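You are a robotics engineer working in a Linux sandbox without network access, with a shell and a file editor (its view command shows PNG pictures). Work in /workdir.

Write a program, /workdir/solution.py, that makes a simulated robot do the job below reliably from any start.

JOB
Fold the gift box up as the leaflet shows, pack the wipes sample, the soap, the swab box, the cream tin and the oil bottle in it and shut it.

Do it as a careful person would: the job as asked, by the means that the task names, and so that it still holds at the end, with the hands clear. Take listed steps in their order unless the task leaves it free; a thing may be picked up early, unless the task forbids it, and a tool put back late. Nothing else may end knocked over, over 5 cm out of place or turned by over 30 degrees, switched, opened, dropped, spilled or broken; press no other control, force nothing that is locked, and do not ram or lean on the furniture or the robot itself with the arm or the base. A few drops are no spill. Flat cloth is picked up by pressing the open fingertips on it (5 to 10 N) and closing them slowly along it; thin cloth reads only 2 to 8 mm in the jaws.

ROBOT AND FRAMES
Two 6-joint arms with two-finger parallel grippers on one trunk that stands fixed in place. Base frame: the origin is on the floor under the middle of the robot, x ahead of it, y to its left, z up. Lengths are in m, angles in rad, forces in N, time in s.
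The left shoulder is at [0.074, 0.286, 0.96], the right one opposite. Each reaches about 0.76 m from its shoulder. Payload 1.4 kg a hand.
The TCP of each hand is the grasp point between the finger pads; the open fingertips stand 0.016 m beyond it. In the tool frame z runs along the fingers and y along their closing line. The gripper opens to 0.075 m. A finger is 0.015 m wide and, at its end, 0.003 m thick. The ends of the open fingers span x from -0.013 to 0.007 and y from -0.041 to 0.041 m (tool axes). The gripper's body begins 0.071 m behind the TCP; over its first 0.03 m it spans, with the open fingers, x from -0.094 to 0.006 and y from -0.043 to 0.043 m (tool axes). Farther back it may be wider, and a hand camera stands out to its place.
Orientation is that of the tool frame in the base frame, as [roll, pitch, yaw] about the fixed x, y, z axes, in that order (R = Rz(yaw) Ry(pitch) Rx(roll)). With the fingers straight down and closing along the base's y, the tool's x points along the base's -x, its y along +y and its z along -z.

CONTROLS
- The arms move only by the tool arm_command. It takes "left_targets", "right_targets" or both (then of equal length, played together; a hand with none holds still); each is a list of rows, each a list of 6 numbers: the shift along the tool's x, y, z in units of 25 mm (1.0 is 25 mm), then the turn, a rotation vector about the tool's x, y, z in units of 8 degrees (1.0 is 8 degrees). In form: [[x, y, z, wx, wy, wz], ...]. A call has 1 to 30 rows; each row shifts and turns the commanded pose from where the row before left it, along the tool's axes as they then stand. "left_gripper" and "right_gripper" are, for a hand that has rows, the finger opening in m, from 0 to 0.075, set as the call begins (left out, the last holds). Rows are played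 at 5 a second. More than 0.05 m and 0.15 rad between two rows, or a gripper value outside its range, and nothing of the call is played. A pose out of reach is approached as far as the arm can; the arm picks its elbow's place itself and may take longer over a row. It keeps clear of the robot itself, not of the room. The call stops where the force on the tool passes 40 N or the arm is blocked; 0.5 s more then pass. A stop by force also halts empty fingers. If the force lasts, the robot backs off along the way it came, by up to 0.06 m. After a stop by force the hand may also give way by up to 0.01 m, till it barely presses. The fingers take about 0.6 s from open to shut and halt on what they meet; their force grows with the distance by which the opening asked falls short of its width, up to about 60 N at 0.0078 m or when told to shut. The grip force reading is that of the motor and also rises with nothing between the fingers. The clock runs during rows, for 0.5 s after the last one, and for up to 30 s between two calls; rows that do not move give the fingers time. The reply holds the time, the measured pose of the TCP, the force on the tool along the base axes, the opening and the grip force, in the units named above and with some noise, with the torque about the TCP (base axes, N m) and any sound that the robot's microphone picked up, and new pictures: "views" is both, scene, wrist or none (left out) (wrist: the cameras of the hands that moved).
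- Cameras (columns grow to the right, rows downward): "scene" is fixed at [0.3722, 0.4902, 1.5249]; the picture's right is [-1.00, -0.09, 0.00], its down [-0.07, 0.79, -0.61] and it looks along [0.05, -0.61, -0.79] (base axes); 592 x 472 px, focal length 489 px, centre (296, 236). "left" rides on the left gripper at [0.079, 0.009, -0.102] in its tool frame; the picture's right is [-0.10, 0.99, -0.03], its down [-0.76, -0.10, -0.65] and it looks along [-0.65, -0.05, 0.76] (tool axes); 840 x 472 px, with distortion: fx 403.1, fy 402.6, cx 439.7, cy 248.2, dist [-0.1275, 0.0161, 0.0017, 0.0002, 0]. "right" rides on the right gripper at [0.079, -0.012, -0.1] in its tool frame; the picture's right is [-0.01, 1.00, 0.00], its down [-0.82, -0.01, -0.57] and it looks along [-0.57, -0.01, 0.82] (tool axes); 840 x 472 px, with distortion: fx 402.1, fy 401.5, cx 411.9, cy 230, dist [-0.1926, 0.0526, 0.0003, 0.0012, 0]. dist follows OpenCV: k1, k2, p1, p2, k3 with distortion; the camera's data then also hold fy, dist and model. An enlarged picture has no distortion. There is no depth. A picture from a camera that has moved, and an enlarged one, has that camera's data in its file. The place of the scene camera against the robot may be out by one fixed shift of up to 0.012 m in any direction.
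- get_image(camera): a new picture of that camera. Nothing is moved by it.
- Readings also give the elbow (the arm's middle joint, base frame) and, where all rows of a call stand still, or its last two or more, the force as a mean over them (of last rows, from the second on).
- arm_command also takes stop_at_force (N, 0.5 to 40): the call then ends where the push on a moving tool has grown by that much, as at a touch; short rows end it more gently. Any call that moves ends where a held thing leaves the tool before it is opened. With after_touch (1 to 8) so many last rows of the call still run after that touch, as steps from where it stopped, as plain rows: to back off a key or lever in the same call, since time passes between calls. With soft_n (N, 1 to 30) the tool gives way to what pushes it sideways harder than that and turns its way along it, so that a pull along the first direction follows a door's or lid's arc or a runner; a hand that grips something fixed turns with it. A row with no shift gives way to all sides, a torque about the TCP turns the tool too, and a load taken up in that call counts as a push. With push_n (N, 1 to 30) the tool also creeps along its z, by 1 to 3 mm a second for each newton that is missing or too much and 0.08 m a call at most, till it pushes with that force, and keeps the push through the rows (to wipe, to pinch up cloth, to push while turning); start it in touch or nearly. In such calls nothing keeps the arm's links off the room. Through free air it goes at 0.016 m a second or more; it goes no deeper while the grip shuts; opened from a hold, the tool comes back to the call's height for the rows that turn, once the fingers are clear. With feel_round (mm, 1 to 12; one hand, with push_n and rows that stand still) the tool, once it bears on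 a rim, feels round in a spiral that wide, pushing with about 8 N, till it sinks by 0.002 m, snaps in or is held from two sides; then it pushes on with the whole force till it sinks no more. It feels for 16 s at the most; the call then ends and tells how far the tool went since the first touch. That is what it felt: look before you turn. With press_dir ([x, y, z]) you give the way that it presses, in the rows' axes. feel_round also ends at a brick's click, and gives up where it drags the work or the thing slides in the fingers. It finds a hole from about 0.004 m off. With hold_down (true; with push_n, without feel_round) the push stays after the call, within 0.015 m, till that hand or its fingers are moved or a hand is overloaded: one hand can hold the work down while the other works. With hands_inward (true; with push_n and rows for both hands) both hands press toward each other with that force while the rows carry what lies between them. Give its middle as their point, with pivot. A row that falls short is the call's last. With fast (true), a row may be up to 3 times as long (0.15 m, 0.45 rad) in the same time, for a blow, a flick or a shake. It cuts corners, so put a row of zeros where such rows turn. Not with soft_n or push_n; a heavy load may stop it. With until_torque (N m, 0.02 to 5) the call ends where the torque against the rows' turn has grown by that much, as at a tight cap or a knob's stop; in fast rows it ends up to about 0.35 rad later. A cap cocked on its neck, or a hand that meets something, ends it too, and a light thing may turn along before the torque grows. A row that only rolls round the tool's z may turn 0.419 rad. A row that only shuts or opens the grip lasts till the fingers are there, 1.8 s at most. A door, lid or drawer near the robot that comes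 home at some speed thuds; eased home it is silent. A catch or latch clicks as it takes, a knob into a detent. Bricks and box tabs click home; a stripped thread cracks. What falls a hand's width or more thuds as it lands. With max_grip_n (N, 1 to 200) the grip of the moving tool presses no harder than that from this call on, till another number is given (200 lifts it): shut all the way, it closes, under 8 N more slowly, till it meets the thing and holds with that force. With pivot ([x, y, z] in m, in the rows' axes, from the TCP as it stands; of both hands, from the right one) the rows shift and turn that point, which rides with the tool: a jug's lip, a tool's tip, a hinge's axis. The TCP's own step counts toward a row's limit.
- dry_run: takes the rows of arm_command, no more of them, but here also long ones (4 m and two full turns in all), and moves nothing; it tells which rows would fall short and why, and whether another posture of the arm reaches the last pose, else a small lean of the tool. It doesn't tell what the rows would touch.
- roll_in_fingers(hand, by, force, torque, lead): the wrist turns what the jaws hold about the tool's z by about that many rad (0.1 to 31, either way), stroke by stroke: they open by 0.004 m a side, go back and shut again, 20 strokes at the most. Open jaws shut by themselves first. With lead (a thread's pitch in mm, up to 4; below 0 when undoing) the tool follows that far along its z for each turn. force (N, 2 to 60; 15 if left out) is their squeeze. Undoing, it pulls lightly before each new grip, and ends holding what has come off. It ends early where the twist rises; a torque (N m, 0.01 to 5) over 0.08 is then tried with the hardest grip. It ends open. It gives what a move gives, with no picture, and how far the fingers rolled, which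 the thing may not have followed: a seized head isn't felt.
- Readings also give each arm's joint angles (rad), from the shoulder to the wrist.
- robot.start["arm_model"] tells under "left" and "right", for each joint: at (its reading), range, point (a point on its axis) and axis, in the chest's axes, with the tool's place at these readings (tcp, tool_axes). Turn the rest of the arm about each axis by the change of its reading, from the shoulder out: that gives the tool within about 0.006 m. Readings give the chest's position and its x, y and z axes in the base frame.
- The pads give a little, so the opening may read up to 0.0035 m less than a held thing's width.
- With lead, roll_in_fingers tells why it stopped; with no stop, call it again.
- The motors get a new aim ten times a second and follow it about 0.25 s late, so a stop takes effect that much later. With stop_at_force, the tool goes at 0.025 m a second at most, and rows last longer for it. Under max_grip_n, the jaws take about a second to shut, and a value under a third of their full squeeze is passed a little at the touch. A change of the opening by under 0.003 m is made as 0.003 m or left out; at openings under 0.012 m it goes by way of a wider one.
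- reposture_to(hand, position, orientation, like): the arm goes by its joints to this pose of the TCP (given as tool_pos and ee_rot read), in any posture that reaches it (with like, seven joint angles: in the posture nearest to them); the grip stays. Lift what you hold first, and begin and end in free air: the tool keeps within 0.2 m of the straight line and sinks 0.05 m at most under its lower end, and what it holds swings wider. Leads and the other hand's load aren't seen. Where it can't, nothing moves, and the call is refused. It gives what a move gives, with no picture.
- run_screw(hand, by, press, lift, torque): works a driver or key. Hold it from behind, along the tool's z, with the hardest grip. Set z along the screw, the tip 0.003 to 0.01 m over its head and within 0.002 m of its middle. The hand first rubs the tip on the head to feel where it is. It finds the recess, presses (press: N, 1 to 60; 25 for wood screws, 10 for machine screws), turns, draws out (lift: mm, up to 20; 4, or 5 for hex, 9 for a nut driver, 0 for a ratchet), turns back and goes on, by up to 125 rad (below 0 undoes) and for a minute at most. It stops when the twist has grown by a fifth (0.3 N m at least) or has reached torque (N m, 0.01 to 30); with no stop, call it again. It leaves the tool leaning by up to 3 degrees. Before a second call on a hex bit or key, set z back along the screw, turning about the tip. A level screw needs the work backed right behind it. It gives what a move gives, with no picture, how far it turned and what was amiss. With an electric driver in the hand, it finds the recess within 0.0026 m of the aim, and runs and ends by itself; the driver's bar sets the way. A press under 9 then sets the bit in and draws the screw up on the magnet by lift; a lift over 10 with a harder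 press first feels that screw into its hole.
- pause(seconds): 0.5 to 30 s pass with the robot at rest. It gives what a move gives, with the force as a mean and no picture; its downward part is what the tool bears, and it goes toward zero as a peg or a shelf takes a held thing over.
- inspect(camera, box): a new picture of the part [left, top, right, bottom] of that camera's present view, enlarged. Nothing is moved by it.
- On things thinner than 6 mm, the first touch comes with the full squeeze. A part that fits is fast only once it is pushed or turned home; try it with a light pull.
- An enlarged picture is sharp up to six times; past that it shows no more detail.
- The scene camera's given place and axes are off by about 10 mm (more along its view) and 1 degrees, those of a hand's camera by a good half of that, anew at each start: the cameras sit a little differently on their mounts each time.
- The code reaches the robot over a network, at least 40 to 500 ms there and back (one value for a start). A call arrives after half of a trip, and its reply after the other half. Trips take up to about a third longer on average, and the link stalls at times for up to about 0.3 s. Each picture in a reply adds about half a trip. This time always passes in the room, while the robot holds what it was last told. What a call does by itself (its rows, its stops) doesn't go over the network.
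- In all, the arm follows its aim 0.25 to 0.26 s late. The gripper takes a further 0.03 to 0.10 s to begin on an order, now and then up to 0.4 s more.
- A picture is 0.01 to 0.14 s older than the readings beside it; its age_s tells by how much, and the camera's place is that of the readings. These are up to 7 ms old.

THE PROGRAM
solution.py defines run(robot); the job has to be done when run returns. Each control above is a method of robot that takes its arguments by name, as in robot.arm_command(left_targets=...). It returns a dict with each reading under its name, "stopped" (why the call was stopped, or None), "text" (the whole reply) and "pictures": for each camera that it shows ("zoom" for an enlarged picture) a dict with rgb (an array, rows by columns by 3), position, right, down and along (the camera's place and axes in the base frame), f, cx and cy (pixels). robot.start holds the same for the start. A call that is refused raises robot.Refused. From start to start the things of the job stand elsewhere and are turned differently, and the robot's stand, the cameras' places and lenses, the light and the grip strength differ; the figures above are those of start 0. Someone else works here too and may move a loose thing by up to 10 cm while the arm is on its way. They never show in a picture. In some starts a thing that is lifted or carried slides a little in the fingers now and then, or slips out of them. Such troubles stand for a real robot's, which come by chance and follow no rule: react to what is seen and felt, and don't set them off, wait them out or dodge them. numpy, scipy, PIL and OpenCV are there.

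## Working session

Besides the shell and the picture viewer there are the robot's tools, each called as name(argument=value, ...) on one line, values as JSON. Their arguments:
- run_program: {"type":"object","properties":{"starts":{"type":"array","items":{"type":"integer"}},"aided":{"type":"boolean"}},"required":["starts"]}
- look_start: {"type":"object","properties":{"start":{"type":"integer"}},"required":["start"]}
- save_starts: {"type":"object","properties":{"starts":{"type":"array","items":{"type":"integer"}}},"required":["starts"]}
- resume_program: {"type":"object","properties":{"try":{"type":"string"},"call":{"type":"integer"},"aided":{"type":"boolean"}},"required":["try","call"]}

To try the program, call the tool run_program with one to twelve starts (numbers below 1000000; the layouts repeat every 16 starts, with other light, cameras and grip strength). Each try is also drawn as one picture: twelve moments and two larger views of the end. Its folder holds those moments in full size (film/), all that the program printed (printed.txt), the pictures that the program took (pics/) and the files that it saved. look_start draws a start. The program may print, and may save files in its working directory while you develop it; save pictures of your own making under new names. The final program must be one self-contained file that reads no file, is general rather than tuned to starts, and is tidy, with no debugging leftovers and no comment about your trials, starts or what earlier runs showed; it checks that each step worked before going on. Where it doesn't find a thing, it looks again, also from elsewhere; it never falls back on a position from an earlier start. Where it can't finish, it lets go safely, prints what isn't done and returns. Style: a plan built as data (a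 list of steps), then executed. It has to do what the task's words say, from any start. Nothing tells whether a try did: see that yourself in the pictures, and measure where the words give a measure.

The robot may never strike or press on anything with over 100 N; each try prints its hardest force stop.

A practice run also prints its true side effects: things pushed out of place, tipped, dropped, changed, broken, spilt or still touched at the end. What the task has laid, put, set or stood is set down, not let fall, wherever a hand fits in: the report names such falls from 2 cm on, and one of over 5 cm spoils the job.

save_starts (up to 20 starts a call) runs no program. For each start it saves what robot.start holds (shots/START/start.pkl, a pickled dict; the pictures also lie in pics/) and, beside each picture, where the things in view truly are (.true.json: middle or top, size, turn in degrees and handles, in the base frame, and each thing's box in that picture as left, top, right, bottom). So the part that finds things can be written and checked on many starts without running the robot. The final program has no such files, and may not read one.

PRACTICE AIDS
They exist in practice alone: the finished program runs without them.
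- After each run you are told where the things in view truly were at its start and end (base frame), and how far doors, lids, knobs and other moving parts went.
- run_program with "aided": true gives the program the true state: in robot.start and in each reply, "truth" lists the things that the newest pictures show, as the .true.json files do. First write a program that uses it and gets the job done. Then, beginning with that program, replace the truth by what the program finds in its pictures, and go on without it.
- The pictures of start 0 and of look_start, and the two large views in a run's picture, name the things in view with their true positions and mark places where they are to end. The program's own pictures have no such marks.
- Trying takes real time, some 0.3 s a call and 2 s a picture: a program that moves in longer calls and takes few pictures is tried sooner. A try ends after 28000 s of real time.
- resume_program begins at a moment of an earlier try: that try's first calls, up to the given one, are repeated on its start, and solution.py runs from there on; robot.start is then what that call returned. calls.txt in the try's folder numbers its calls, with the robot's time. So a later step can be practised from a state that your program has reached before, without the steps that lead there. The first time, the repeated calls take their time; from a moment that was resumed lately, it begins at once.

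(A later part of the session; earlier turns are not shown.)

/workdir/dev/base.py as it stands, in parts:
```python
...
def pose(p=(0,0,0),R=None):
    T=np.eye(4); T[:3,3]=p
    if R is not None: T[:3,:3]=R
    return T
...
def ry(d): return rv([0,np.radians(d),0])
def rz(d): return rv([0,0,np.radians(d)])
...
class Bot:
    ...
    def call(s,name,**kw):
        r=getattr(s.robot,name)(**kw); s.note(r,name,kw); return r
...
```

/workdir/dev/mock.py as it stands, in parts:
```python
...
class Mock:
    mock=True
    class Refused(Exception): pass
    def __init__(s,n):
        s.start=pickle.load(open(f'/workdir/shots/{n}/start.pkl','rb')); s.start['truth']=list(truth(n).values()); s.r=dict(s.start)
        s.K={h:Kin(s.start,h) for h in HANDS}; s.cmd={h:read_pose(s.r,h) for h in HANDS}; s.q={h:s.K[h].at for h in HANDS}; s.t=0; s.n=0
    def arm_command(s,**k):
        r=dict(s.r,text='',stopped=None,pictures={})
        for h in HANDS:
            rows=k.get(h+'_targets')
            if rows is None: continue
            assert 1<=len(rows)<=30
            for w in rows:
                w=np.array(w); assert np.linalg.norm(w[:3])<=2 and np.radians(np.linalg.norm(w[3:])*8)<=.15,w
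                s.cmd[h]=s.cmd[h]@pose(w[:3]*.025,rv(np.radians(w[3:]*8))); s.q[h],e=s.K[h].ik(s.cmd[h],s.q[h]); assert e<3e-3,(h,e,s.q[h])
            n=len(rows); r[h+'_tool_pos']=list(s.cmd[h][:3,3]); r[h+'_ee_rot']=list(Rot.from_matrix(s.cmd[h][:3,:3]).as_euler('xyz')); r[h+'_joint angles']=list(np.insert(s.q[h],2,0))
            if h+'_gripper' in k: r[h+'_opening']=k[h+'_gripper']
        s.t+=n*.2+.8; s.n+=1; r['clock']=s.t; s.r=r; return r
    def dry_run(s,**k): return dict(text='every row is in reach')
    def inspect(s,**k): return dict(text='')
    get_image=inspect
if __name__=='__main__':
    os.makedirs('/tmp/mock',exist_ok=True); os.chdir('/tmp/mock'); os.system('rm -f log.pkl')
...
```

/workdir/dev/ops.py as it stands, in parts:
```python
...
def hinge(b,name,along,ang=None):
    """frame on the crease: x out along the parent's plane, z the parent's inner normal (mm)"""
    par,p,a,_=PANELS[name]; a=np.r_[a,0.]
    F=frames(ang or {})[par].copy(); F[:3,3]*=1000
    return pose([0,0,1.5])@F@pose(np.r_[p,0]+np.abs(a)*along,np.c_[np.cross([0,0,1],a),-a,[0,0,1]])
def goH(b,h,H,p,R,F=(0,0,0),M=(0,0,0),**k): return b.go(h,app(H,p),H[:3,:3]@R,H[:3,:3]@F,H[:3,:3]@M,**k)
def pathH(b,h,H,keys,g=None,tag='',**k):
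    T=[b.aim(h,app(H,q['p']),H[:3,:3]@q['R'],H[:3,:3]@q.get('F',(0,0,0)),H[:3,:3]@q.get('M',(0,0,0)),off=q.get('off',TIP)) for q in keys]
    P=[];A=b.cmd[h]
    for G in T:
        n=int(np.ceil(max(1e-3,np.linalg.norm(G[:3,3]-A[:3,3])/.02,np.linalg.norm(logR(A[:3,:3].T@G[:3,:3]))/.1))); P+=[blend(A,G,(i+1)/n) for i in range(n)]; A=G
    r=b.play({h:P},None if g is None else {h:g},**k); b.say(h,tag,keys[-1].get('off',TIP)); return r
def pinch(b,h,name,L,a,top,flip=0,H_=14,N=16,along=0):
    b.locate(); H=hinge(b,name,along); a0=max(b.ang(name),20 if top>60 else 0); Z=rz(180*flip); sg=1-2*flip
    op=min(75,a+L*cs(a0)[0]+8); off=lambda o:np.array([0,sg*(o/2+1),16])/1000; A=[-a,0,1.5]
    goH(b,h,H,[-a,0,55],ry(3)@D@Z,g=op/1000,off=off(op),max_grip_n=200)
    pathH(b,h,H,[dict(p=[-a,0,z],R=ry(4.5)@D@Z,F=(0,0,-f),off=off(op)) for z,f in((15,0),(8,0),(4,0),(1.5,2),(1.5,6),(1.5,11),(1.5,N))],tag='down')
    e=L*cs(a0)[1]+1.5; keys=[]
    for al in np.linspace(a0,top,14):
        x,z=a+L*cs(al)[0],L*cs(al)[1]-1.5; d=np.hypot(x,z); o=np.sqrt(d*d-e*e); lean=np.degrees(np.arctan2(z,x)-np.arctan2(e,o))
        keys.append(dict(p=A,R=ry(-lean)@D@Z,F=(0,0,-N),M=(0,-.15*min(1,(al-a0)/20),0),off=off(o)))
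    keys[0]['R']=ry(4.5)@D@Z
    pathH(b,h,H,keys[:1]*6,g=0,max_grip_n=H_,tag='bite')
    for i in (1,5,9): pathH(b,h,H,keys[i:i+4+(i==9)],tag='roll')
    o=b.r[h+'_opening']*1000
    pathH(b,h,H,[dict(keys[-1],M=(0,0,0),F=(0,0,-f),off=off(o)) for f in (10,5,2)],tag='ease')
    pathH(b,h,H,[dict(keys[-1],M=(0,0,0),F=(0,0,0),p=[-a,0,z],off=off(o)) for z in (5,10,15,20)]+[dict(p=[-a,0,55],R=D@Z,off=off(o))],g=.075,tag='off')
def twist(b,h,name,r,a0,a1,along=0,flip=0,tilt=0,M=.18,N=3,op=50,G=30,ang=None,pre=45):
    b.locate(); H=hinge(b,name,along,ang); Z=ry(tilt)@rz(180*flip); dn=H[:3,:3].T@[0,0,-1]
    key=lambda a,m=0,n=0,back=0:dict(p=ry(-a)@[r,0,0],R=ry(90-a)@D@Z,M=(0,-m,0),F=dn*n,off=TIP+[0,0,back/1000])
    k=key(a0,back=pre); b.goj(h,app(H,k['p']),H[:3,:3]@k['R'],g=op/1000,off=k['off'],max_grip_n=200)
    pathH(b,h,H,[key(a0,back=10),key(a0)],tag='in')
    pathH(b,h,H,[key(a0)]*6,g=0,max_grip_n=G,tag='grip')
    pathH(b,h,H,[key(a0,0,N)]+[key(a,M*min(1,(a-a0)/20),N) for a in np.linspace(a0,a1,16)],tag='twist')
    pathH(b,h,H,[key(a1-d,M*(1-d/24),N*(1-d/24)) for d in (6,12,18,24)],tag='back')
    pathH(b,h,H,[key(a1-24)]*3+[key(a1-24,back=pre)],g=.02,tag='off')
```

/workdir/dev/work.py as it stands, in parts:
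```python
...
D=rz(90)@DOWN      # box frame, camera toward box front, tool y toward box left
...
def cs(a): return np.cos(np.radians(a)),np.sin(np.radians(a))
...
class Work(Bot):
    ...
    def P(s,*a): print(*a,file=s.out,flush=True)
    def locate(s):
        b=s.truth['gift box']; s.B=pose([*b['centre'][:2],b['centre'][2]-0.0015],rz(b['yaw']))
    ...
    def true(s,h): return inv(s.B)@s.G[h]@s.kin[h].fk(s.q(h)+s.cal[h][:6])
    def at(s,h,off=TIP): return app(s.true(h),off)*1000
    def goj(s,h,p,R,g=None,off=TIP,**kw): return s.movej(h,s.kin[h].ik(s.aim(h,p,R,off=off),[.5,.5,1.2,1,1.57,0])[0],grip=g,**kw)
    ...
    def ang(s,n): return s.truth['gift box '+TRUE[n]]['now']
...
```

```bash
/workdir/dev/o
```

```text
/workdir/runs/017_start0
2 [-146.5 -3.7 1.7] lean [1 0] F [1 2 -8] o74.9 g0 box [414 71 737] -87 
3 turn [-136.6 0.1 1.7] lean [-2 0] F [-3 0 -6] o74.9 g0 box [415 74 737] -87 
[0.1, -0.26, -0.12] [[0.9641 0.2635 0.0316 -0.1371]
 [0.2637 -0.9646 -0.0011 0.0001]
 [0.0301 0.0094 -0.9995 0.0177]
 [0. 0. 0. 1.]]
7 down [-111. -0.2 0.3] lean [-2 0] F [-3 0 -17] o67.7 g0 box [414 75 737] -87 
8 bite [-113.3 -0.8 0.6] lean [-3 0] F [0 -2 -18] o56.4 g9 box [414 78 737] -88 
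9 roll [-111.6 -0.1 -0.1] lean [8 0] F [-1 -2 -16] o45.1 g0 box [414 77 737] -88 
10 roll [-105.5 -0. -4.2] lean [18 0] F [-1 -1 -12] o22.8 g0 box [413 80 737] -88 
11 roll [-103.7 0.8 -13.] lean [31 -1] F [0 0 -10] o0.0 g46 box [413 85 737] -88 
12 ease [-118.4 -2.9 2.9] lean [33 0] F [0 -2 -1] o0.0 g46 box [413 79 737] -87 
13 off [-107.3 -0.6 54.7] lean [0 0] F [-1 -2 0] o74.9 g0 box [414 60 737] -86 
15 down [-100.4 0.6 1.9] lean [-2 -1] F [-3 -1 -12] o74.6 g0 box [414 60 737] -86 
16 bite [-105. 0.1 1.2] lean [-2 0] F [1 -1 -13] o61.7 g6 box [413 61 737] -86 
17 roll [-100.1 0.8 -2.1] lean [11 0] F [-1 1 -9] o24.2 g0 box [412 68 737] -86 
18 roll [-99.3 0.3 -8.5] lean [22 0] F [0 0 -5] o0.0 g0 box [411 72 737] -87 
19 roll [-103.5 -0.3 -12.6] lean [39 0] F [0 -1 -5] o0.0 g0 box [411 72 737] -87 
20 ease [-106. -1.1 3.2] lean [40 0] F [2 2 -1] o0.0 g0 box [411 61 737] -86 
21 off [-98.1 0.1 54.9] lean [0 0] F [-1 -1 0] o74.9 g0 box [412 44 737] -85 
23 in [-125.3 0.8 22.7] lean [-5 0] F [-1 0 -1] o49.9 g0 box [412 44 737] -85 
24 grip [-123.1 0.5 21.7] lean [-5 0] F [0 0 0] o0.0 g35 box [412 44 737] -85 
25 twist [-115.3 -1.1 11.3] lean [25 0] F [1 1 -1] o0.0 g35 box [412 44 737] -85 
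26 back [-121.8 -0.5 18.3] lean [1 0] F [-1 0 0] o0.0 g35 box [412 44 737] -85 
27 off [-123.6 -1.4 16.8] lean [1 0] F [0 0 0] o19.9 g0 box [412 44 737] -85 
29 in [-125.8 -83. 20.7] lean [-10 0] F [0 -1 1] o30.0 g0 box [412 44 737] -85 
30 grip [-126.2 -85. 19.3] lean [-10 0] F [0 0 0] o0.0 g37 box [412 44 737] -85 
32 twist [-110.7 -67.7 11.9] lean [-8 2] F [1 0 -1] o0.0 g37 box [412 44 737] -85 
33 back [-102.7 -68.4 22.1] lean [-10 0] F [-1 0 1] o0.0 g37 box [412 44 737] -85 
34 off [-101.9 -69.7 20.5] lean [-10 0] F [0 0 1] o19.9 g0 box [412 44 737] -85 
```

```bash
cd /workdir; cat > solution.py <<'E'
import sys; sys.path.insert(0,'/workdir/dev')
from ops import *
def trial(b,h,a,G,N,l0,rate,tilt=0,pic=False):
    b.locate(); name='sideL'; H=hinge(b,name,0); Z=rz(180)@ry(tilt); op=a+45+8; off=lambda o:np.array([0,-(o/2+1),16])/1000; A=[-a,0,1.5]
    say=b.say; b.say=lambda *a:0
    goH(b,h,H,[-a,0,15],ry(l0)@D@Z,g=op/1000,off=off(op),max_grip_n=200,hold=2)
    pathH(b,h,H,[dict(p=[-a,0,z],R=ry(l0)@D@Z,F=(0,0,-f),off=off(op)) for z,f in((8,0),(4,0),(1.5,2),(1.5,6),(1.5,11),(1.5,N))])
    k=lambda l:dict(p=A,R=ry(l)@D@Z,F=(0,0,-N),off=off(a+44))
    st=lambda:f" | l{np.degrees(np.arcsin(-b.true(h)[0,2])):.1f} o{b.r[h+'_opening']*1000:.1f} g{b.r[h+'_grip_force']:.0f} A{b.ang(name):.1f}"
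    s=f'a{a} G{G} N{N} l{l0} r{rate} t{tilt}'+st()
    pathH(b,h,H,[k(l0)]*7,g=0,max_grip_n=G); s+=st(); l=l0
    for i,l1 in enumerate((0,-3,-6,-9)):
        if pic and i<3:
            u=np.array([440,330])+[(a+45)*1.4,0]; b.call('inspect',camera=h,box=[340,250,560,400])
        n=int(np.ceil((l-l1)/rate)); pathH(b,h,H,[k(x) for x in np.linspace(l,l1,n+1)[1:]]); l=l1; s+=st()
        if b.ang(name)<1 and b.r[h+'_grip_force']<2: break
    b.P(s)
    pathH(b,h,H,[dict(k(l),F=(0,0,-f)) for f in (N,N,10,5,0)]+[dict(k(0),p=[-a,0,15],F=(0,0,0))],g=op/1000); b.say=say
def run(robot):
    b=Work(robot); h='left'
    b.goj(h,[-145,0,60],D)
    trial(b,h,15,14,16,4.5,1,pic=True)
    for t in ((15,14,16,4.5,5),(4,14,16,4.5,1),(4,14,16,4.5,5),(4,14,16,7,1),(4,22,16,7,1),(15,22,16,7,1),(15,35,18,7,1),(4,14,16,7,1,12),(4,14,16,7,1,-12),(4,8,16,7,1),(4,8,16,7,1,12),(4,8,16,7,1,-12)): trial(b,h,*t)
E
python dev/mock.py 2>&1 | tail -3
```

```text
ok 66 calls 131 s
```

run_program(starts=[0], aided=true)

```text
start 0: the program ran to its end; ended at 156 s after 93 calls; force stops 1, the hardest at 40 N; side effects: none; picture: runs/018_start0/film.png
truly, at the start (base frame, m): gift box middle [0.414, 0.071, 0.737], turned -87.0 degrees; wipes sample middle [0.337, -0.27, 0.747], turned 70.0 degrees; gift box inside top [0.416, 0.071, 0.739], turned -87.0 degrees; soap middle [0.511, -0.357, 0.746], turned 128.0 degrees; swab box middle [0.572, -0.136, 0.745], turned 70.0 degrees; cream tin middle [0.36, -0.189, 0.745], turned 3.0 degrees; oil bottle middle [0.437, -0.3, 0.745], turned 75.0 degrees; gift box inner wall middle [0.276, 0.064, 0.737], turned to 0.0 degrees (shut 90.0, open 0.0); gift box wall top middle [0.301, 0.065, 0.737], turned to 0.0 degrees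 (shut 90.0, open 0.0); gift box front wall middle [0.327, 0.067, 0.737], turned to -0.1 degrees (shut 90.0, open 0.0); gift box right front ear middle [0.332, -0.077, 0.737], turned to -0.0 degrees (shut 90.0, open 0.0); gift box left front ear middle [0.318, 0.21, 0.737], turned to -0.0 degrees (shut 90.0, open 0.0); gift box right side middle [0.421, -0.073, 0.737], turned to -0.0 degrees (shut 90.0, open 0.0); gift box left side middle [0.407, 0.215, 0.737], turned to -0.0 degrees (shut 90.0, open 0.0); gift box back wall middle [0.501, 0.075, 0.737], turned to -0.0 degrees (shut 90.0, open 0.0); gift box right back ear middle [0.507, -0.069, 0.737], turned to 0.0 degrees (shut 90.0, open 0.0)
truly, at the end (base frame, m): gift box middle [0.412, 0.041, 0.737], turned -83.0 degrees; wipes sample middle [0.337, -0.27, 0.747], turned 70.0 degrees; gift box inside top [0.414, 0.041, 0.739], turned -83.0 degrees; soap middle [0.511, -0.357, 0.746], turned 128.0 degrees; swab box middle [0.572, -0.136, 0.745], turned 70.0 degrees; cream tin middle [0.36, -0.189, 0.745], turned 3.0 degrees; oil bottle middle [0.437, -0.3, 0.745], turned 75.0 degrees; gift box left side middle [0.395, 0.184, 0.737], turned to 0.0 degrees (shut 90.0, open 0.0); gift box left front ear middle [0.307, 0.174, 0.737], turned to 0.2 degrees (shut 90.0, open 0.0); gift box left back ear middle [0.481, 0.194, 0.737], turned to 0.6 degrees (shut 90.0, open 0.0); gift box front wall middle [0.326, 0.031, 0.737], turned to 0.0 degrees (shut 90.0, open 0.0); gift box back wall middle [0.498, 0.052, 0.737], turned to 0.0 degrees (shut 90.0, open 0.0); gift box left lid wing middle [0.566, 0.194, 0.737], turned to 0.1 degrees (shut 90.0, open 0.0); gift box wall top middle [0.3, 0.028, 0.737], turned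 to -0.0 degrees (shut 90.0, open 0.0); gift box inner wall middle [0.275, 0.025, 0.737], turned to -0.0 degrees (shut 90.0, open 0.0); tub nozzle middle [0.424, 0.392, 0.749], turned -145.0 degrees
truly, parts that move: gift box inner wall turns from 90 (shut) to 0 (open) degrees: 0 at the start, 0 to 0 on the way, -0 at the end; gift box wall top turns from 90 (shut) to 0 (open) degrees: 0 at the start, 0 to 0 on the way, -0 at the end; gift box front wall turns from 90 (shut) to 0 (open) degrees: -0.1 at the start, -0.1 to 0.1 on the way, 0 at the end; gift box right front ear turns from 90 (shut) to 0 (open) degrees: -0 at the start, -0 to -0 on the way, -0 at the end; gift box left front ear turns from 90 (shut) to 0 (open) degrees: -0 at the start, -0 to 0.2 on the way, 0.2 at the end; gift box right side turns from 90 (shut) to 0 (open) degrees: -0 at the start, -0 to -0 on the way, -0 at the end; gift box left side turns from 90 (shut) to 0 (open) degrees: -0 at the start, -0 to 14.9 on the way, 0 at the end; gift box back wall turns from 90 (shut) to 0 (open) degrees: -0 at the start, -0 to -0 on the way, 0 at the end
STOPPED stopped in row 1 (left hand): the force on the tool passed its limit at 40 N (the readings are from after the stop); the commanded pose is now the measured one
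```

```bash
/workdir/dev/o
```

```text
/workdir/runs/018_start0
a15 G14 N16 l4.5 r1 t0 | l-2.1 o67.7 g0 A0.0 | l-2.4 o57.4 g15 A0.0 | l0.1 o57.1 g15 A3.2 | l3.1 o57.1 g14 A7.3 | l6.5 o56.9 g12 A11.5 | l9.0 o56.6 g10 A14.9
a15 G14 N16 l4.5 r5 t0 | l-2.2 o67.2 g0 A0.1 | l-2.5 o57.8 g9 A0.1 | l0.2 o57.8 g9 A3.4 | l3.6 o47.5 g0 A0.6
a4 G14 N16 l4.5 r1 t0 | l-2.6 o57.1 g0 A0.6 | l-3.2 o44.2 g10 A0.7 | l0.4 o44.2 g9 A4.3 | l3.9 o41.3 g13 A7.4 | l6.3 o41.3 g14 A9.7 | l9.6 o41.3 g13 A13.0
a4 G14 N16 l4.5 r5 t0 | l-2.6 o57.1 g0 A0.1 | l-3.0 o48.0 g10 A0.1 | l0.0 o48.0 g8 A3.3 | l3.3 o39.6 g0 A0.6
a4 G14 N16 l7 r1 t0 | l-5.0 o56.2 g0 A0.5 | l-3.6 o39.4 g10 A-0.0 | l1.2 o39.4 g9 A4.5 | l3.4 o39.1 g9 A6.6 | l6.8 o39.1 g9 A9.7 | l9.9 o39.1 g9 A12.0
a4 G22 N16 l7 r1 t0 | l-5.5 o57.1 g0 A0.0 | l-3.9 o36.5 g12 A-0.0 | l1.1 o34.8 g18 A4.5 | l4.5 o34.8 g18 A6.8 | l4.4 o31.9 g0 A-0.0
a15 G22 N16 l7 r1 t0 | l-4.3 o67.2 g0 A0.0 | l-3.2 o45.6 g10 A0.0 | l2.2 o44.9 g18 A5.5 | l5.4 o41.8 g17 A7.8 | l8.1 o41.8 g18 A10.5 | l11.1 o41.8 g18 A13.5
a15 G35 N18 l7 r1 t0 | l-4.5 o67.2 g0 A0.0 | l-3.3 o28.8 g33 A-0.0 | l2.7 o0.5 g1 A-0.0
a4 G14 N16 l7 r1 t12 | l-4.8 o56.2 g0 A0.0 | l-3.3 o35.8 g10 A0.1 | l1.5 o14.2 g1 A-0.0
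a4 G14 N16 l7 r1 t-12 | l-5.6 o55.9 g0 A-0.0 | l-3.2 o37.2 g16 A0.0 | l0.9 o18.0 g0 A-0.0
a4 G8 N16 l7 r1 t0 | l-5.3 o56.4 g0 A0.0 | l-3.5 o39.8 g10 A-0.0 | l1.1 o39.8 g10 A4.3 | l4.0 o39.6 g10 A7.0 | l7.1 o39.6 g10 A10.0 | l10.2 o39.6 g10 A13.0
a4 G8 N16 l7 r1 t12 | l-4.8 o56.4 g0 A0.0 | l-3.2 o36.0 g9 A0.0 | l1.2 o0.0 g5 A-0.0 | l3.8 o0.0 g4 A-0.0 | l6.4 o0.0 g2 A-0.0 | l9.7 o0.0 g2 A-0.0
a4 G8 N16 l7 r1 t-12 | l-4.7 o56.4 g0 A0.0 | l-3.6 o35.0 g11 A-0.0 | l1.4 o17.3 g4 A-0.0 | l3.6 o0.5 g3 A-0.0 | l6.1 o0.0 g2 A-0.0
```

```bash
cd /workdir
python - <<'E'
s=open('dev/ops.py').read()
s=s.replace("def pathH(b,h,H,keys,g=None,tag='',**k):","def pathH(b,h,H,keys,g=None,tag='',rate=5.7,speed=.02,**k):").replace("/.02,","/speed,").replace("/.1)))","/np.radians(rate))))")
s=s.replace("pathH(b,h,H,keys[i:i+4+(i==9)],tag='roll')","pathH(b,h,H,keys[i:i+4+(i==9)],tag='roll',rate=1.1 if a0<5 else 3)")
s=s.replace("""    pathH(b,h,H,[key(a1-d,""","""    if wait: b.call('pause',seconds=wait); b.say(h,'held')
    pathH(b,h,H,[key(a1-d,""").replace("pre=45):","pre=45,wait=0):")
open('dev/ops.py','w').write(s)
E
cat > solution.py <<'E'
import sys; sys.path.insert(0,'/workdir/dev')
from ops import *
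def run(robot):
    b=Work(robot); h='left'; I=np.eye(4)
    b.goj(h,[-145,0,60],D)
    pinch(b,h,'sideL',45,15,45,flip=1)
    pinch(b,h,'sideL',45,24,85,flip=1,H_=8,N=10)
    twist(b,h,'sideL',20,70,110,flip=1)
    b.call('pause',seconds=5); b.say(h,'rest')
    twist(b,h,'sideL',20,80,110,flip=1,wait=5)
    twist(b,h,'sideL',20,80,122,flip=1)
    ang={'sideL':max(80,b.ang('sideL'))}
    twist(b,h,'fearL',24,0,95,along=-140,tilt=-90,flip=1,M=.06,N=4,op=30,ang=ang)
E
python dev/mock.py 2>&1 | tail -3
```

```text
    r=getattr(s.robot,name)(**kw); s.note(r,name,kw); return r
      ~~~~~~~^^^^^^^^^^^^^^
AttributeError: 'Mock' object has no attribute 'pause'
```

run_program(starts=[0], aided=true)

```text
start 0: the program crashed; ended at 94 s after 40 calls; force stops 0; side effects: none; picture: runs/019_start0/film.png
truly, at the start (base frame, m): gift box middle [0.414, 0.071, 0.737], turned -87.0 degrees; wipes sample middle [0.337, -0.27, 0.747], turned 70.0 degrees; gift box inside top [0.416, 0.071, 0.739], turned -87.0 degrees; soap middle [0.511, -0.357, 0.746], turned 128.0 degrees; swab box middle [0.572, -0.136, 0.745], turned 70.0 degrees; cream tin middle [0.36, -0.189, 0.745], turned 3.0 degrees; oil bottle middle [0.437, -0.3, 0.745], turned 75.0 degrees; gift box inner wall middle [0.276, 0.064, 0.737], turned to 0.0 degrees (shut 90.0, open 0.0); gift box wall top middle [0.301, 0.065, 0.737], turned to 0.0 degrees (shut 90.0, open 0.0); gift box front wall middle [0.327, 0.067, 0.737], turned to -0.1 degrees (shut 90.0, open 0.0); gift box right front ear middle [0.332, -0.077, 0.737], turned to -0.0 degrees (shut 90.0, open 0.0); gift box left front ear middle [0.318, 0.21, 0.737], turned to -0.0 degrees (shut 90.0, open 0.0); gift box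 right side middle [0.421, -0.073, 0.737], turned to -0.0 degrees (shut 90.0, open 0.0); gift box left side middle [0.407, 0.215, 0.737], turned to -0.0 degrees (shut 90.0, open 0.0); gift box back wall middle [0.501, 0.075, 0.737], turned to -0.0 degrees (shut 90.0, open 0.0); gift box right back ear middle [0.507, -0.069, 0.737], turned to 0.0 degrees (shut 90.0, open 0.0)
truly, at the end (base frame, m): gift box middle [0.413, 0.035, 0.737], turned -85.0 degrees; wipes sample middle [0.337, -0.27, 0.747], turned 70.0 degrees; gift box inside top [0.415, 0.035, 0.739], turned -85.0 degrees; soap middle [0.511, -0.357, 0.746], turned 128.0 degrees; swab box middle [0.572, -0.138, 0.745], turned 69.0 degrees; cream tin middle [0.36, -0.189, 0.745], turned 3.0 degrees; oil bottle middle [0.437, -0.3, 0.745], turned 75.0 degrees; gift box left front ear middle [0.312, 0.17, 0.739], turned to 0.0 degrees (shut 90.0, open 0.0); gift box left side middle [0.4, 0.178, 0.739], turned to 4.4 degrees (shut 90.0, open 0.0); gift box front wall middle [0.327, 0.027, 0.737], turned to 0.0 degrees (shut 90.0, open 0.0); gift box wall top middle [0.301, 0.025, 0.737], turned to -0.0 degrees (shut 90.0, open 0.0); gift box inner wall middle [0.276, 0.023, 0.737], turned to -0.0 degrees (shut 90.0, open 0.0); gift box left back ear middle [0.486, 0.186, 0.739], turned to 0.1 degrees (shut 90.0, open 0.0); gift box back wall middle [0.499, 0.043, 0.737], turned to -0.0 degrees (shut 90.0, open 0.0); gift box left lid wing middle [0.572, 0.183, 0.737], turned to 0.0 degrees (shut 90.0, open 0.0); tub nozzle middle [0.424, 0.392, 0.749], turned -145.0 degrees
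truly, parts that move: gift box inner wall turns from 90 (shut) to 0 (open) degrees: 0 at the start, 0 to 0 on the way, -0 at the end; gift box wall top turns from 90 (shut) to 0 (open) degrees: 0 at the start, 0 to 0 on the way, -0 at the end; gift box front wall turns from 90 (shut) to 0 (open) degrees: -0.1 at the start, -0.1 to 0 on the way, 0 at the end; gift box right front ear turns from 90 (shut) to 0 (open) degrees: -0 at the start, -0 to -0 on the way, -0 at the end; gift box left front ear turns from 90 (shut) to 0 (open) degrees: -0 at the start, -0 to -0 on the way, 0 at the end; gift box right side turns from 90 (shut) to 0 (open) degrees: -0 at the start, -0 to -0 on the way, -0 at the end; gift box left side turns from 90 (shut) to 0 (open) degrees: -0 at the start, -0 to 13.4 on the way, 4.4 at the end; gift box back wall turns from 90 (shut) to 0 (open) degrees: -0 at the start, -0 to -0 on the way, -0 at the end
Traceback (most recent call last):
  File "solution.py", line 13, in run
    twist(b,h,'fearL',24,0,95,along=-140,tilt=-90,flip=1,M=.06,N=4,op=30,ang=ang)
    ~~~~~^^^^^^^^^^^^^^^^^^^^^^^^^^^^^^^^^^^^^^^^^^^^^^^^^^^^^^^^^^^^^^^^^^^^^^^^
  File "/workdir/dev/ops.py", line 35, in twist
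    pathH(b,h,H,[key(a0,0,N)]+[key(a,M*min(1,(a-a0)/20),N) for a in np.linspace(a0,a1,16)],tag='twist')
    ~~~~~^^^^^^^^^^^^^^^^^^^^^^^^^^^^^^^^^^^^^^^^^^^^^^^^^^^^^^^^^^^^^^^^^^^^^^^^^^^^^^^^^^^^^^^^^^^^^^
  File "/workdir/dev/ops.py", line 9, in pathH
    T=[b.aim(h,app(H,q['p']),H[:3,:3]@q['R'],H[:3,:3]@q.get('F',(0,0,0)),H[:3,:3]@q.get('M',(0,0,0)),off=q.get('off',TIP)) for q in keys]
       ~~~~~^^^^^^^^^^^^^^^^^^^^^^^^^^^^^^^^^^^^^^^^^^^^^^^^^^^^^^^^^^^^^^^^^^^^^^^^^^^^^^^^^^^^^^^^^^^^^^^^^^^^^^^^^^^^^^
  File "/workdir/dev/work.py", line 43, in aim
    if (qc<K.rng[:,0]).any() or (qc>K.rng[:,1]).any(): raise RuntimeError(f'limit {h} {p} {qc}')
                                                       ^^^^^^^^^^^^^^^^^^^^^^^^^^^^^^^^^^^^^^^^^
RuntimeError: limit left [-101.167   -58.6083   23.8706] [0.317  0.4645 2.2549 0.4384 1.4141 2.0658]
```

```bash
/workdir/dev/o
```

```text
/workdir/runs/019_start0
3 down [-109.7 -0.9 0.6] lean [-2 0] F [-4 1 -18] o67.4 g0 box [414 71 737] -87 
4 bite [-112.2 -0.9 1.] lean [-3 0] F [0 -1 -18] o55.4 g13 box [413 74 737] -87 
5 roll [-111.8 -1.3 0.2] lean [8 1] F [1 0 -16] o55.0 g10 box [413 74 737] -87 sideL=13
6 roll [-102.8 0.4 -7.8] lean [18 0] F [-2 0 -13] o0.5 g0 box [412 81 737] -88 sideL=2
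7 roll [-103.8 0.2 -12.9] lean [31 -1] F [0 0 -12] o0.2 g0 box [412 81 737] -88 sideL=2
8 ease [-117.9 -3.3 3.5] lean [34 1] F [1 0 -3] o0.5 g0 box [412 73 737] -87 sideL=2
9 off [-106.2 -0.2 54.5] lean [0 0] F [-2 -2 1] o74.9 g0 box [414 57 737] -86 sideL=2
11 down [-99.3 1.4 3.] lean [-3 0] F [-4 -2 -12] o74.6 g0 box [414 57 737] -86 sideL=2
12 bite [-104.7 0.6 1.3] lean [-2 0] F [1 -1 -11] o61.0 g5 box [413 58 737] -86 sideL=2
13 roll [-104.4 1.5 -0.6] lean [11 0] F [1 0 -3] o38.9 g0 box [413 58 737] -86 sideL=4
14 roll [-101.8 0.8 -6.5] lean [23 0] F [-1 -1 -5] o13.4 g0 box [412 62 737] -87 sideL=4
15 roll [-105.4 -1. -13.3] lean [39 0] F [3 1 -5] o0.0 g29 box [412 63 737] -87 sideL=4
16 ease [-104.7 -1.5 3.3] lean [40 0] F [-2 -3 0] o0.0 g29 box [412 52 737] -86 sideL=4
17 off [-97.3 -0.2 54.1] lean [0 0] F [-2 0 0] o74.9 g0 box [413 35 737] -85 sideL=4
19 in [-129. 2.7 23.] lean [-20 0] F [1 0 0] o49.9 g0 box [413 35 737] -85 sideL=4
20 grip [-128.5 0.8 20.] lean [-20 0] F [0 0 0] o0.0 g34 box [413 35 737] -85 sideL=4
21 twist [-116.8 -0.4 13.8] lean [20 0] F [1 1 0] o0.0 g35 box [413 35 737] -85 sideL=4
22 back [-123.3 -1.2 18.9] lean [-4 1] F [-1 -1 0] o0.0 g35 box [413 35 737] -85 sideL=4
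23 off [-124.1 0.2 18.1] lean [-4 0] F [0 -1 1] o19.9 g0 box [413 35 737] -85 sideL=4
24 rest [-127. 0.3 63.] lean [-4 0] F [0 0 0] o19.9 g0 box [413 35 737] -85 sideL=4
26 in [-125.9 2.4 23.5] lean [-10 -1] F [0 0 0] o49.9 g0 box [413 35 737] -85 sideL=4
27 grip [-125.3 2.1 22.5] lean [-10 0] F [0 0 0] o0.0 g34 box [413 35 737] -85 sideL=4
28 twist [-117.2 -1. 14.1] lean [20 0] F [2 2 -1] o0.0 g34 box [413 35 737] -85 sideL=4
29 held [-116.6 -0.8 13.9] lean [20 0] F [0 0 0] o0.0 g35 box [413 35 737] -85 sideL=4
30 back [-123. -1.4 19.] lean [-3 0] F [-1 -1 0] o0.0 g35 box [413 35 737] -85 sideL=4
31 off [-122.5 -0.5 18.2] lean [-3 0] F [0 0 1] o19.9 g0 box [413 35 737] -85 sideL=4
33 in [-125.6 2.8 24.3] lean [-10 -1] F [0 0 -1] o49.9 g0 box [413 35 737] -85 sideL=4
34 grip [-125.5 0.2 22.3] lean [-10 0] F [0 0 0] o0.0 g34 box [413 35 737] -85 sideL=4
35 twist [-110.9 -0.9 10.9] lean [32 0] F [0 1 -1] o0.0 g35 box [413 35 737] -85 sideL=4
36 back [-118.1 -0.3 20.2] lean [9 0] F [-1 -2 0] o0.0 g34 box [413 35 737] -85 sideL=4
37 off [-121.2 0.2 17.2] lean [9 0] F [0 1 0] o19.9 g0 box [413 35 737] -85 sideL=4
39 in [-124.5 -82.4 21.8] lean [-10 0] F [0 -1 -1] o30.0 g0 box [413 35 737] -85 sideL=4
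40 grip [-124.1 -84.2 20.5] lean [-10 0] F [0 0 0] o0.0 g34 box [413 35 737] -85 sideL=4
```

```bash
cd /workdir; python - <<'E'
s=open('dev/mock.py').read()
s=s.replace("    get_image=inspect","    get_image=inspect\n    def pause(s,**k): return s.r")
open('dev/mock.py','w').write(s)
s=open('dev/ops.py').read()
s+='''
def need(b,ok):
    if not ok and not hasattr(type(b.robot),'mock'): raise SystemExit
def nip(b,h,name,L=45,a=17,flip=0,N=18,along=0,top=30):
    b.locate(); H=hinge(b,name,along); Z=rz(180*flip); sg=1-2*flip
    op=min(75,a+L+7); off=lambda o:np.array([0,sg*(o/2+1),16])/1000; A=[-a,0,1.5]
    goH(b,h,H,[-a,0,30],ry(3)@D@Z,g=op/1000,off=off(op),max_grip_n=200)
    pathH(b,h,H,[dict(p=[-a,0,z],R=ry(4.5)@D@Z,F=(-f*.15,0,-f),off=off(op)) for z,f in((15,0),(8,0),(4,0),(1.5,2),(1.5,6),(1.5,11),(1.5,N))],tag='down')
    k=lambda l,o:dict(p=[L-o-1,0,1.5],R=ry(-l)@D@Z,F=(-N*.2,0,-N),M=(0,-.15*np.clip(l/15,0,1),0),off=off(o))
    pathH(b,h,H,[k(-4.5,a+L-3)]*6,g=0,max_grip_n=14,tag='bite')
    for l in (4,10,16,top*.8-2):
        o=b.r[h+'_opening']*1000; G=b.r[h+'_grip_force']; need(b,G>4)
        if o<1: o=55
        pathH(b,h,H,[k(l,o)],tag='roll',rate=.8,g=(o-3.1)/1000 if G<13 else None,max_grip_n=200)
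    K=k(l,o)
    pathH(b,h,H,[dict(K,M=(0,0,0),F=(0,0,-f)) for f in (N,12,7,3,0)]+[dict(K,M=(0,0,0),F=(0,0,0),p=np.add(K['p'],[0,0,z])) for z in (5,10,30)],g=.075,tag='off')
'''
open('dev/ops.py','w').write(s)
E
cat > solution.py <<'E'
import sys; sys.path.insert(0,'/workdir/dev')
from ops import *
def run(robot):
    b=Work(robot); h='left'; I=np.eye(4)
    b.goj(h,[-145,0,60],D)
    nip(b,h,'sideL',flip=1); need(b,b.ang('sideL')>4)
    pinch(b,h,'sideL',45,22,58,flip=1,H_=8,N=12); need(b,b.ang('sideL')>15)
    pinch(b,h,'sideL',45,28,88,flip=1,H_=8,N=12); need(b,b.ang('sideL')>40)
    twist(b,h,'sideL',20,70,110,flip=1)
    b.call('pause',seconds=5); b.say(h,'rest')
    twist(b,h,'sideL',20,80,110,flip=1,wait=5)
    twist(b,h,'sideL',20,80,122,flip=1)
    ang={'sideL':max(80,b.ang('sideL'))}
    twist(b,h,'fearL',24,0,85,along=-140,tilt=-90,flip=1,M=.06,N=4,op=30,ang=ang)
E
python dev/mock.py 2>&1 | tail -3
```

```text
ok 49 calls 109 s
```

run_program(starts=[0], aided=true)

```text
start 0: the program ran to its end; ended at 13 s after 7 calls; force stops 0; side effects: gift is still touched; picture: runs/020_start0/film.png
truly, at the start (base frame, m): gift box middle [0.414, 0.071, 0.737], turned -87.0 degrees; wipes sample middle [0.337, -0.27, 0.747], turned 70.0 degrees; gift box inside top [0.416, 0.071, 0.739], turned -87.0 degrees; soap middle [0.511, -0.357, 0.746], turned 128.0 degrees; swab box middle [0.572, -0.136, 0.745], turned 70.0 degrees; cream tin middle [0.36, -0.189, 0.745], turned 3.0 degrees; oil bottle middle [0.437, -0.3, 0.745], turned 75.0 degrees; gift box inner wall middle [0.276, 0.064, 0.737], turned to 0.0 degrees (shut 90.0, open 0.0); gift box wall top middle [0.301, 0.065, 0.737], turned to 0.0 degrees (shut 90.0, open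 0.0); gift box front wall middle [0.327, 0.067, 0.737], turned to -0.1 degrees (shut 90.0, open 0.0); gift box right front ear middle [0.332, -0.077, 0.737], turned to -0.0 degrees (shut 90.0, open 0.0); gift box left front ear middle [0.318, 0.21, 0.737], turned to -0.0 degrees (shut 90.0, open 0.0); gift box right side middle [0.421, -0.073, 0.737], turned to -0.0 degrees (shut 90.0, open 0.0); gift box left side middle [0.407, 0.215, 0.737], turned to -0.0 degrees (shut 90.0, open 0.0); gift box back wall middle [0.501, 0.075, 0.737], turned to -0.0 degrees (shut 90.0, open 0.0); gift box right back ear middle [0.507, -0.069, 0.737], turned to 0.0 degrees (shut 90.0, open 0.0)
truly, at the end (base frame, m): gift box middle [0.414, 0.071, 0.737], turned -87.0 degrees; wipes sample middle [0.337, -0.27, 0.747], turned 70.0 degrees; gift box inside top [0.415, 0.072, 0.739], turned -87.0 degrees; soap middle [0.511, -0.357, 0.746], turned 128.0 degrees; swab box middle [0.572, -0.136, 0.745], turned 70.0 degrees; cream tin middle [0.36, -0.189, 0.745], turned 3.0 degrees; oil bottle middle [0.437, -0.3, 0.745], turned 75.0 degrees; gift box left side middle [0.407, 0.215, 0.738], turned to 1.2 degrees (shut 90.0, open 0.0); gift box left back ear middle [0.493, 0.219, 0.738], turned to 0.0 degrees (shut 90.0, open 0.0); gift box left front ear middle [0.318, 0.211, 0.738], turned to 0.0 degrees (shut 90.0, open 0.0); gift box front wall middle [0.327, 0.067, 0.737], turned to 0.0 degrees (shut 90.0, open 0.0); gift box back wall middle [0.5, 0.075, 0.737], turned to 0.0 degrees (shut 90.0, open 0.0); gift box wall top middle [0.301, 0.066, 0.737], turned to -0.0 degrees (shut 90.0, open 0.0); gift box left lid wing middle [0.578, 0.213, 0.737], turned to 0.0 degrees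 (shut 90.0, open 0.0); gift box inner wall middle [0.276, 0.065, 0.737], turned to -0.0 degrees (shut 90.0, open 0.0); tub nozzle middle [0.424, 0.392, 0.749], turned -145.0 degrees
truly, parts that move: gift box inner wall turns from 90 (shut) to 0 (open) degrees: 0 at the start, 0 to 0 on the way, -0 at the end; gift box wall top turns from 90 (shut) to 0 (open) degrees: 0 at the start, 0 to 0 on the way, -0 at the end; gift box front wall turns from 90 (shut) to 0 (open) degrees: -0.1 at the start, -0.1 to 0 on the way, 0 at the end; gift box right front ear turns from 90 (shut) to 0 (open) degrees: -0 at the start, -0 to -0 on the way, -0 at the end; gift box left front ear turns from 90 (shut) to 0 (open) degrees: -0 at the start, -0 to -0 on the way, 0 at the end; gift box right side turns from 90 (shut) to 0 (open) degrees: -0 at the start, -0 to -0 on the way, -0 at the end; gift box left side turns from 90 (shut) to 0 (open) degrees: -0 at the start, -0 to 16.8 on the way, 1.2 at the end; gift box back wall turns from 90 (shut) to 0 (open) degrees: -0 at the start, -0 to -0 on the way, 0 at the end
```

```bash
/workdir/dev/o
```

```text
/workdir/runs/020_start0
3 down [-105.8 -0.8 0.3] lean [-2 0] F [0 0 -21] o68.6 g0 box [414 71 737] -87 
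4 bite [-108.2 -0.7 1.2] lean [-3 0] F [3 -1 -19] o60.0 g9 box [413 73 737] -87 
5 roll [-107.5 -0.9 0.7] lean [4 0] F [4 -1 -22] o59.5 g15 box [413 73 737] -87 sideL=9
6 roll [-106.2 -0.9 1.] lean [10 0] F [3 0 -20] o59.0 g12 box [413 73 737] -87 sideL=17
7 roll [-106.1 -1.2 -0.1] lean [16 0] F [3 -1 -19] o55.4 g0 box [414 71 737] -87 sideL=1
```

```bash
cd /workdir; cat > solution.py <<'E'
import sys; sys.path.insert(0,'/workdir/dev')
from ops import *
def trial(b,h,G,l0,tilt=0,yaw=0,N=18):
    b.locate(); H=pose([-117.3,-136,0],rz(183.5)); Z=rz(180)@ry(tilt); op=66; off=np.array([0,-31,16])/1000; A=[-60,0,3]
    k=lambda l,f=N,z=0:dict(p=np.add(A,[0,0,z]),R=rz(yaw)@ry(l)@D@Z,F=(-f*.15,0,-f),off=off)
    A[1]=-60*cs(yaw)[1]
    pathH(b,h,H,[k(l0,0,15)]*3,g=op/1000,max_grip_n=200)
    pathH(b,h,H,[k(l0,f,z) for z,f in((7,0),(3,0),(0,2),(0,6),(0,11),(0,N))])
    lean=lambda:np.degrees(np.arcsin(b.true(h)[0,2]))
    pathH(b,h,H,[k(l0)]*6,g=0,max_grip_n=G); l1=lean(); o=b.r[h+'_opening']*1000
    s=f"G{G} l{l0} t{tilt} y{yaw}: l{l1:.1f} o{o:.1f} g{b.r[h+'_grip_force']:.0f}"; b.locate(); s+=f" B{b.at(h,np.array([0,o/2,16])/1000).round(1)} |"
    for l in np.arange(2.5,-9,-1.):
        pathH(b,h,H,[k(l)],rate=.6)
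        if b.r[h+'_grip_force']<2.5 or b.r[h+'_opening']*1000<o-8: break
        s+=f" V{(lean()-l)*2.9:.0f}g{b.r[h+'_grip_force']:.0f}z{l1-lean():.1f}"
    b.P(s)
    pathH(b,h,H,[k(0,f) for f in (N,N,10,5,0)]+[k(0,0,15)],g=op/1000)
def run(robot):
    b=Work(robot); h='left'; I=np.eye(4); b.say=lambda *a:0
    b.goj(h,[0,40,40],D); pathH(b,h,I,[dict(p=[0,40,8],R=D),dict(p=[0,40,3],R=D,F=(0,0,-5)),dict(p=[-70,85,3],R=D,F=(-2,1.5,-5)),dict(p=[-70,85,3],R=D),dict(p=[-70,85,40],R=D)])
    for t in ((6,4.5),(10,4.5),(16,4.5),(10,3),(10,2),(10,1),(10,5.5),(10,4.5,6),(10,4.5,-6),(10,4.5,15),(10,4.5,-15),(10,4.5,30),(10,4.5,0,10),(10,4.5,0,-10)):
        try: trial(b,h,*t)
        except RuntimeError as e: b.P(t,str(e)[:30])
E
python dev/mock.py 2>&1 | tail -3; grep -c . /tmp/mock/out.txt; grep '^(' /tmp/mock/out.txt
```

```text
ok 72 calls 136 s
14
```

run_program(starts=[0], aided=true)

```text
start 0: the program crashed; ended at 176 s after 85 calls; force stops 0; side effects: none; picture: runs/021_start0/film.png
truly, at the start (base frame, m): gift box middle [0.414, 0.071, 0.737], turned -87.0 degrees; wipes sample middle [0.337, -0.27, 0.747], turned 70.0 degrees; gift box inside top [0.416, 0.071, 0.739], turned -87.0 degrees; soap middle [0.511, -0.357, 0.746], turned 128.0 degrees; swab box middle [0.572, -0.136, 0.745], turned 70.0 degrees; cream tin middle [0.36, -0.189, 0.745], turned 3.0 degrees; oil bottle middle [0.437, -0.3, 0.745], turned 75.0 degrees; gift box inner wall middle [0.276, 0.064, 0.737], turned to 0.0 degrees (shut 90.0, open 0.0); gift box wall top middle [0.301, 0.065, 0.737], turned to 0.0 degrees (shut 90.0, open 0.0); gift box front wall middle [0.327, 0.067, 0.737], turned to -0.1 degrees (shut 90.0, open 0.0); gift box right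 front ear middle [0.332, -0.077, 0.737], turned to -0.0 degrees (shut 90.0, open 0.0); gift box left front ear middle [0.318, 0.21, 0.737], turned to -0.0 degrees (shut 90.0, open 0.0); gift box right side middle [0.421, -0.073, 0.737], turned to -0.0 degrees (shut 90.0, open 0.0); gift box left side middle [0.407, 0.215, 0.737], turned to -0.0 degrees (shut 90.0, open 0.0); gift box back wall middle [0.501, 0.075, 0.737], turned to -0.0 degrees (shut 90.0, open 0.0); gift box right back ear middle [0.507, -0.069, 0.737], turned to 0.0 degrees (shut 90.0, open 0.0)
truly, at the end (base frame, m): gift box middle [0.43, 0.118, 0.737], turned -88.0 degrees; wipes sample middle [0.337, -0.27, 0.747], turned 70.0 degrees; gift box inside top [0.432, 0.118, 0.739], turned -88.0 degrees; soap middle [0.511, -0.357, 0.746], turned 128.0 degrees; swab box middle [0.572, -0.136, 0.745], turned 70.0 degrees; cream tin middle [0.36, -0.189, 0.745], turned 3.0 degrees; oil bottle middle [0.437, -0.3, 0.745], turned 75.0 degrees; gift box left front ear middle [0.337, 0.259, 0.737], turned to 0.0 degrees (shut 90.0, open 0.0); gift box inner wall middle [0.292, 0.114, 0.737], turned to 0.1 degrees (shut 90.0, open 0.0); gift box wall top middle [0.318, 0.114, 0.737], turned to -0.1 degrees (shut 90.0, open 0.0); gift box front wall middle [0.344, 0.115, 0.737], turned to 0.0 degrees (shut 90.0, open 0.0); gift box left side middle [0.426, 0.262, 0.737], turned to 0.1 degrees (shut 90.0, open 0.0); tub nozzle middle [0.424, 0.392, 0.749], turned -145.0 degrees; gift box left back ear middle [0.512, 0.264, 0.737], turned to 0.1 degrees (shut 90.0, open 0.0); gift box right front ear middle [0.345, -0.029, 0.737], turned to -0.0 degrees (shut 90.0, open 0.0); gift box back wall middle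 [0.517, 0.12, 0.737], turned to -0.0 degrees (shut 90.0, open 0.0)
truly, parts that move: gift box inner wall turns from 90 (shut) to 0 (open) degrees: 0 at the start, 0 to 0.2 on the way, 0.1 at the end; gift box wall top turns from 90 (shut) to 0 (open) degrees: 0 at the start, -0.1 to 0 on the way, -0.1 at the end; gift box front wall turns from 90 (shut) to 0 (open) degrees: -0.1 at the start, -0.1 to 0 on the way, 0 at the end; gift box right front ear turns from 90 (shut) to 0 (open) degrees: -0 at the start, -0 to -0 on the way, -0 at the end; gift box left front ear turns from 90 (shut) to 0 (open) degrees: -0 at the start, -0 to -0 on the way, 0 at the end; gift box right side turns from 90 (shut) to 0 (open) degrees: -0 at the start, -0 to -0 on the way, -0 at the end; gift box left side turns from 90 (shut) to 0 (open) degrees: -0 at the start, -0 to 0.1 on the way, 0.1 at the end; gift box back wall turns from 90 (shut) to 0 (open) degrees: -0 at the start, -0 to -0 on the way, -0 at the end
Traceback (most recent call last):
  File "solution.py", line 22, in run
    try: trial(b,h,*t)
         ~~~~~^^^^^^^^
  File "solution.py", line 8, in trial
    pathH(b,h,H,[k(l0,f,z) for z,f in((7,0),(3,0),(0,2),(0,6),(0,11),(0,N))])
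    ~~~~~^^^^^^^^^^^^^^^^^^^^^^^^^^^^^^^^^^^^^^^^^^^^^^^^^^^^^^^^^^^^^^^^^^^^
  File "/workdir/dev/ops.py", line 13, in pathH
    r=b.play({h:P},None if g is None else {h:g},**k); b.say(h,tag,keys[-1].get('off',TIP)); return r
  File "/workdir/dev/base.py", line 93, in play
    if any('out of reach' in k for k in r): raise SystemError(str(short(r)))
                                            ^^^^^^^^^^^^^^^^^^^^^^^^^^^^^^^^
SystemError: ["left hand out of reach, approached as far as the arm can: row 1 (row 1: the arm would meet the robot's body; short by 0.006 m and 0.0 rad)"]
```

```bash
/workdir/dev/o
```

```text
/workdir/runs/021_start0
G6 l4.5 t0 y0: l2.3 o61.0 g4 B[-121.2 -134.2 -0.8] | V-1g6z0.1 V1g7z0.4 V2g6z1.2
G10 l4.5 t0 y0: l2.5 o56.6 g11 B[-119.1 -134.7 -0.8] | V-1g10z0.3 V1g10z0.5 V1g10z1.7
G16 l4.5 t0 y0: l2.4 o57.1 g12 B[-119.6 -134.4 -0.9] | V-1g12z0.2 V2g11z0.3 V2g11z1.2
G10 l3 t0 y0: l2.2 o62.2 g9 B[-116.9 -138.1 -0.5] | V-1g8z0.1 V2g8z0.2 V4g8z0.3 V4g8z1.3
G10 l2 t0 y0: l1.8 o61.4 g12 B[-118.9 -137.2 -0.3] | V-1g13z-0.3 V2g13z-0.3 V4g13z-0.1 V2g13z1.5
G10 l1 t0 y0: l0.9 o62.2 g11 B[-119.9 -137.2 0.7] | V-2g12z-0.8 V1g11z-0.8 V3g11z-0.5
G10 l5.5 t0 y0: l2.6 o52.6 g10 B[-118.1 -136.6 -0.6] | V-0g9z0.3 V0g9z1.1 V1g9z1.9
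G10 l4.5 t6 y0: l2.8 o49.4 g11 B[-118.2 -135.4 -0.3] | V-0g10z0.3 V-0g10z1.3
G10 l4.5 t-6 y0: l2.1 o54.7 g13 B[-118.4 -136.3 0.] | V-2g13z0.1 V-0g13z0.7 V0g13z1.5
G10 l4.5 t15 y0: l3.3 o51.6 g6 B[-117.9 -133.6 0.5] | V2g6z0.1 V3g6z0.6 V3g6z1.8
```

```bash
cd /workdir
python - <<'E'
s=open('dev/ops.py').read()
s=s.replace("g=(o-3.1)/1000 if G<13 else None","g=(o-5.5)/1000 if l in (4,16) else None").replace("F=(-N*.2,0,-N),M","F=(-N*.3,0,-N),M")
open('dev/ops.py','w').write(s)
E
cat > solution.py <<'E'
import sys; sys.path.insert(0,'/workdir/dev')
from ops import *
def run(robot):
    b=Work(robot); h='left'; I=np.eye(4)
    b.goj(h,[-145,0,60],D)
    nip(b,h,'sideL',flip=1,top=36); need(b,b.ang('sideL')>4)
    pinch(b,h,'sideL',45,22,58,flip=1,H_=12,N=15); need(b,b.ang('sideL')>15)
    pinch(b,h,'sideL',45,28,88,flip=1,H_=12,N=15); need(b,b.ang('sideL')>40)
    twist(b,h,'sideL',20,70,110,flip=1)
    b.call('pause',seconds=5); b.say(h,'rest')
    twist(b,h,'sideL',20,80,110,flip=1,wait=5)
    twist(b,h,'sideL',20,80,122,flip=1)
    ang={'sideL':max(80,b.ang('sideL'))}
    twist(b,h,'fearL',24,0,85,along=-140,tilt=-90,flip=1,M=.06,N=4,op=30,ang=ang)
E
python dev/mock.py 2>&1 | tail -3
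```

```text
ok 49 calls 110 s
```

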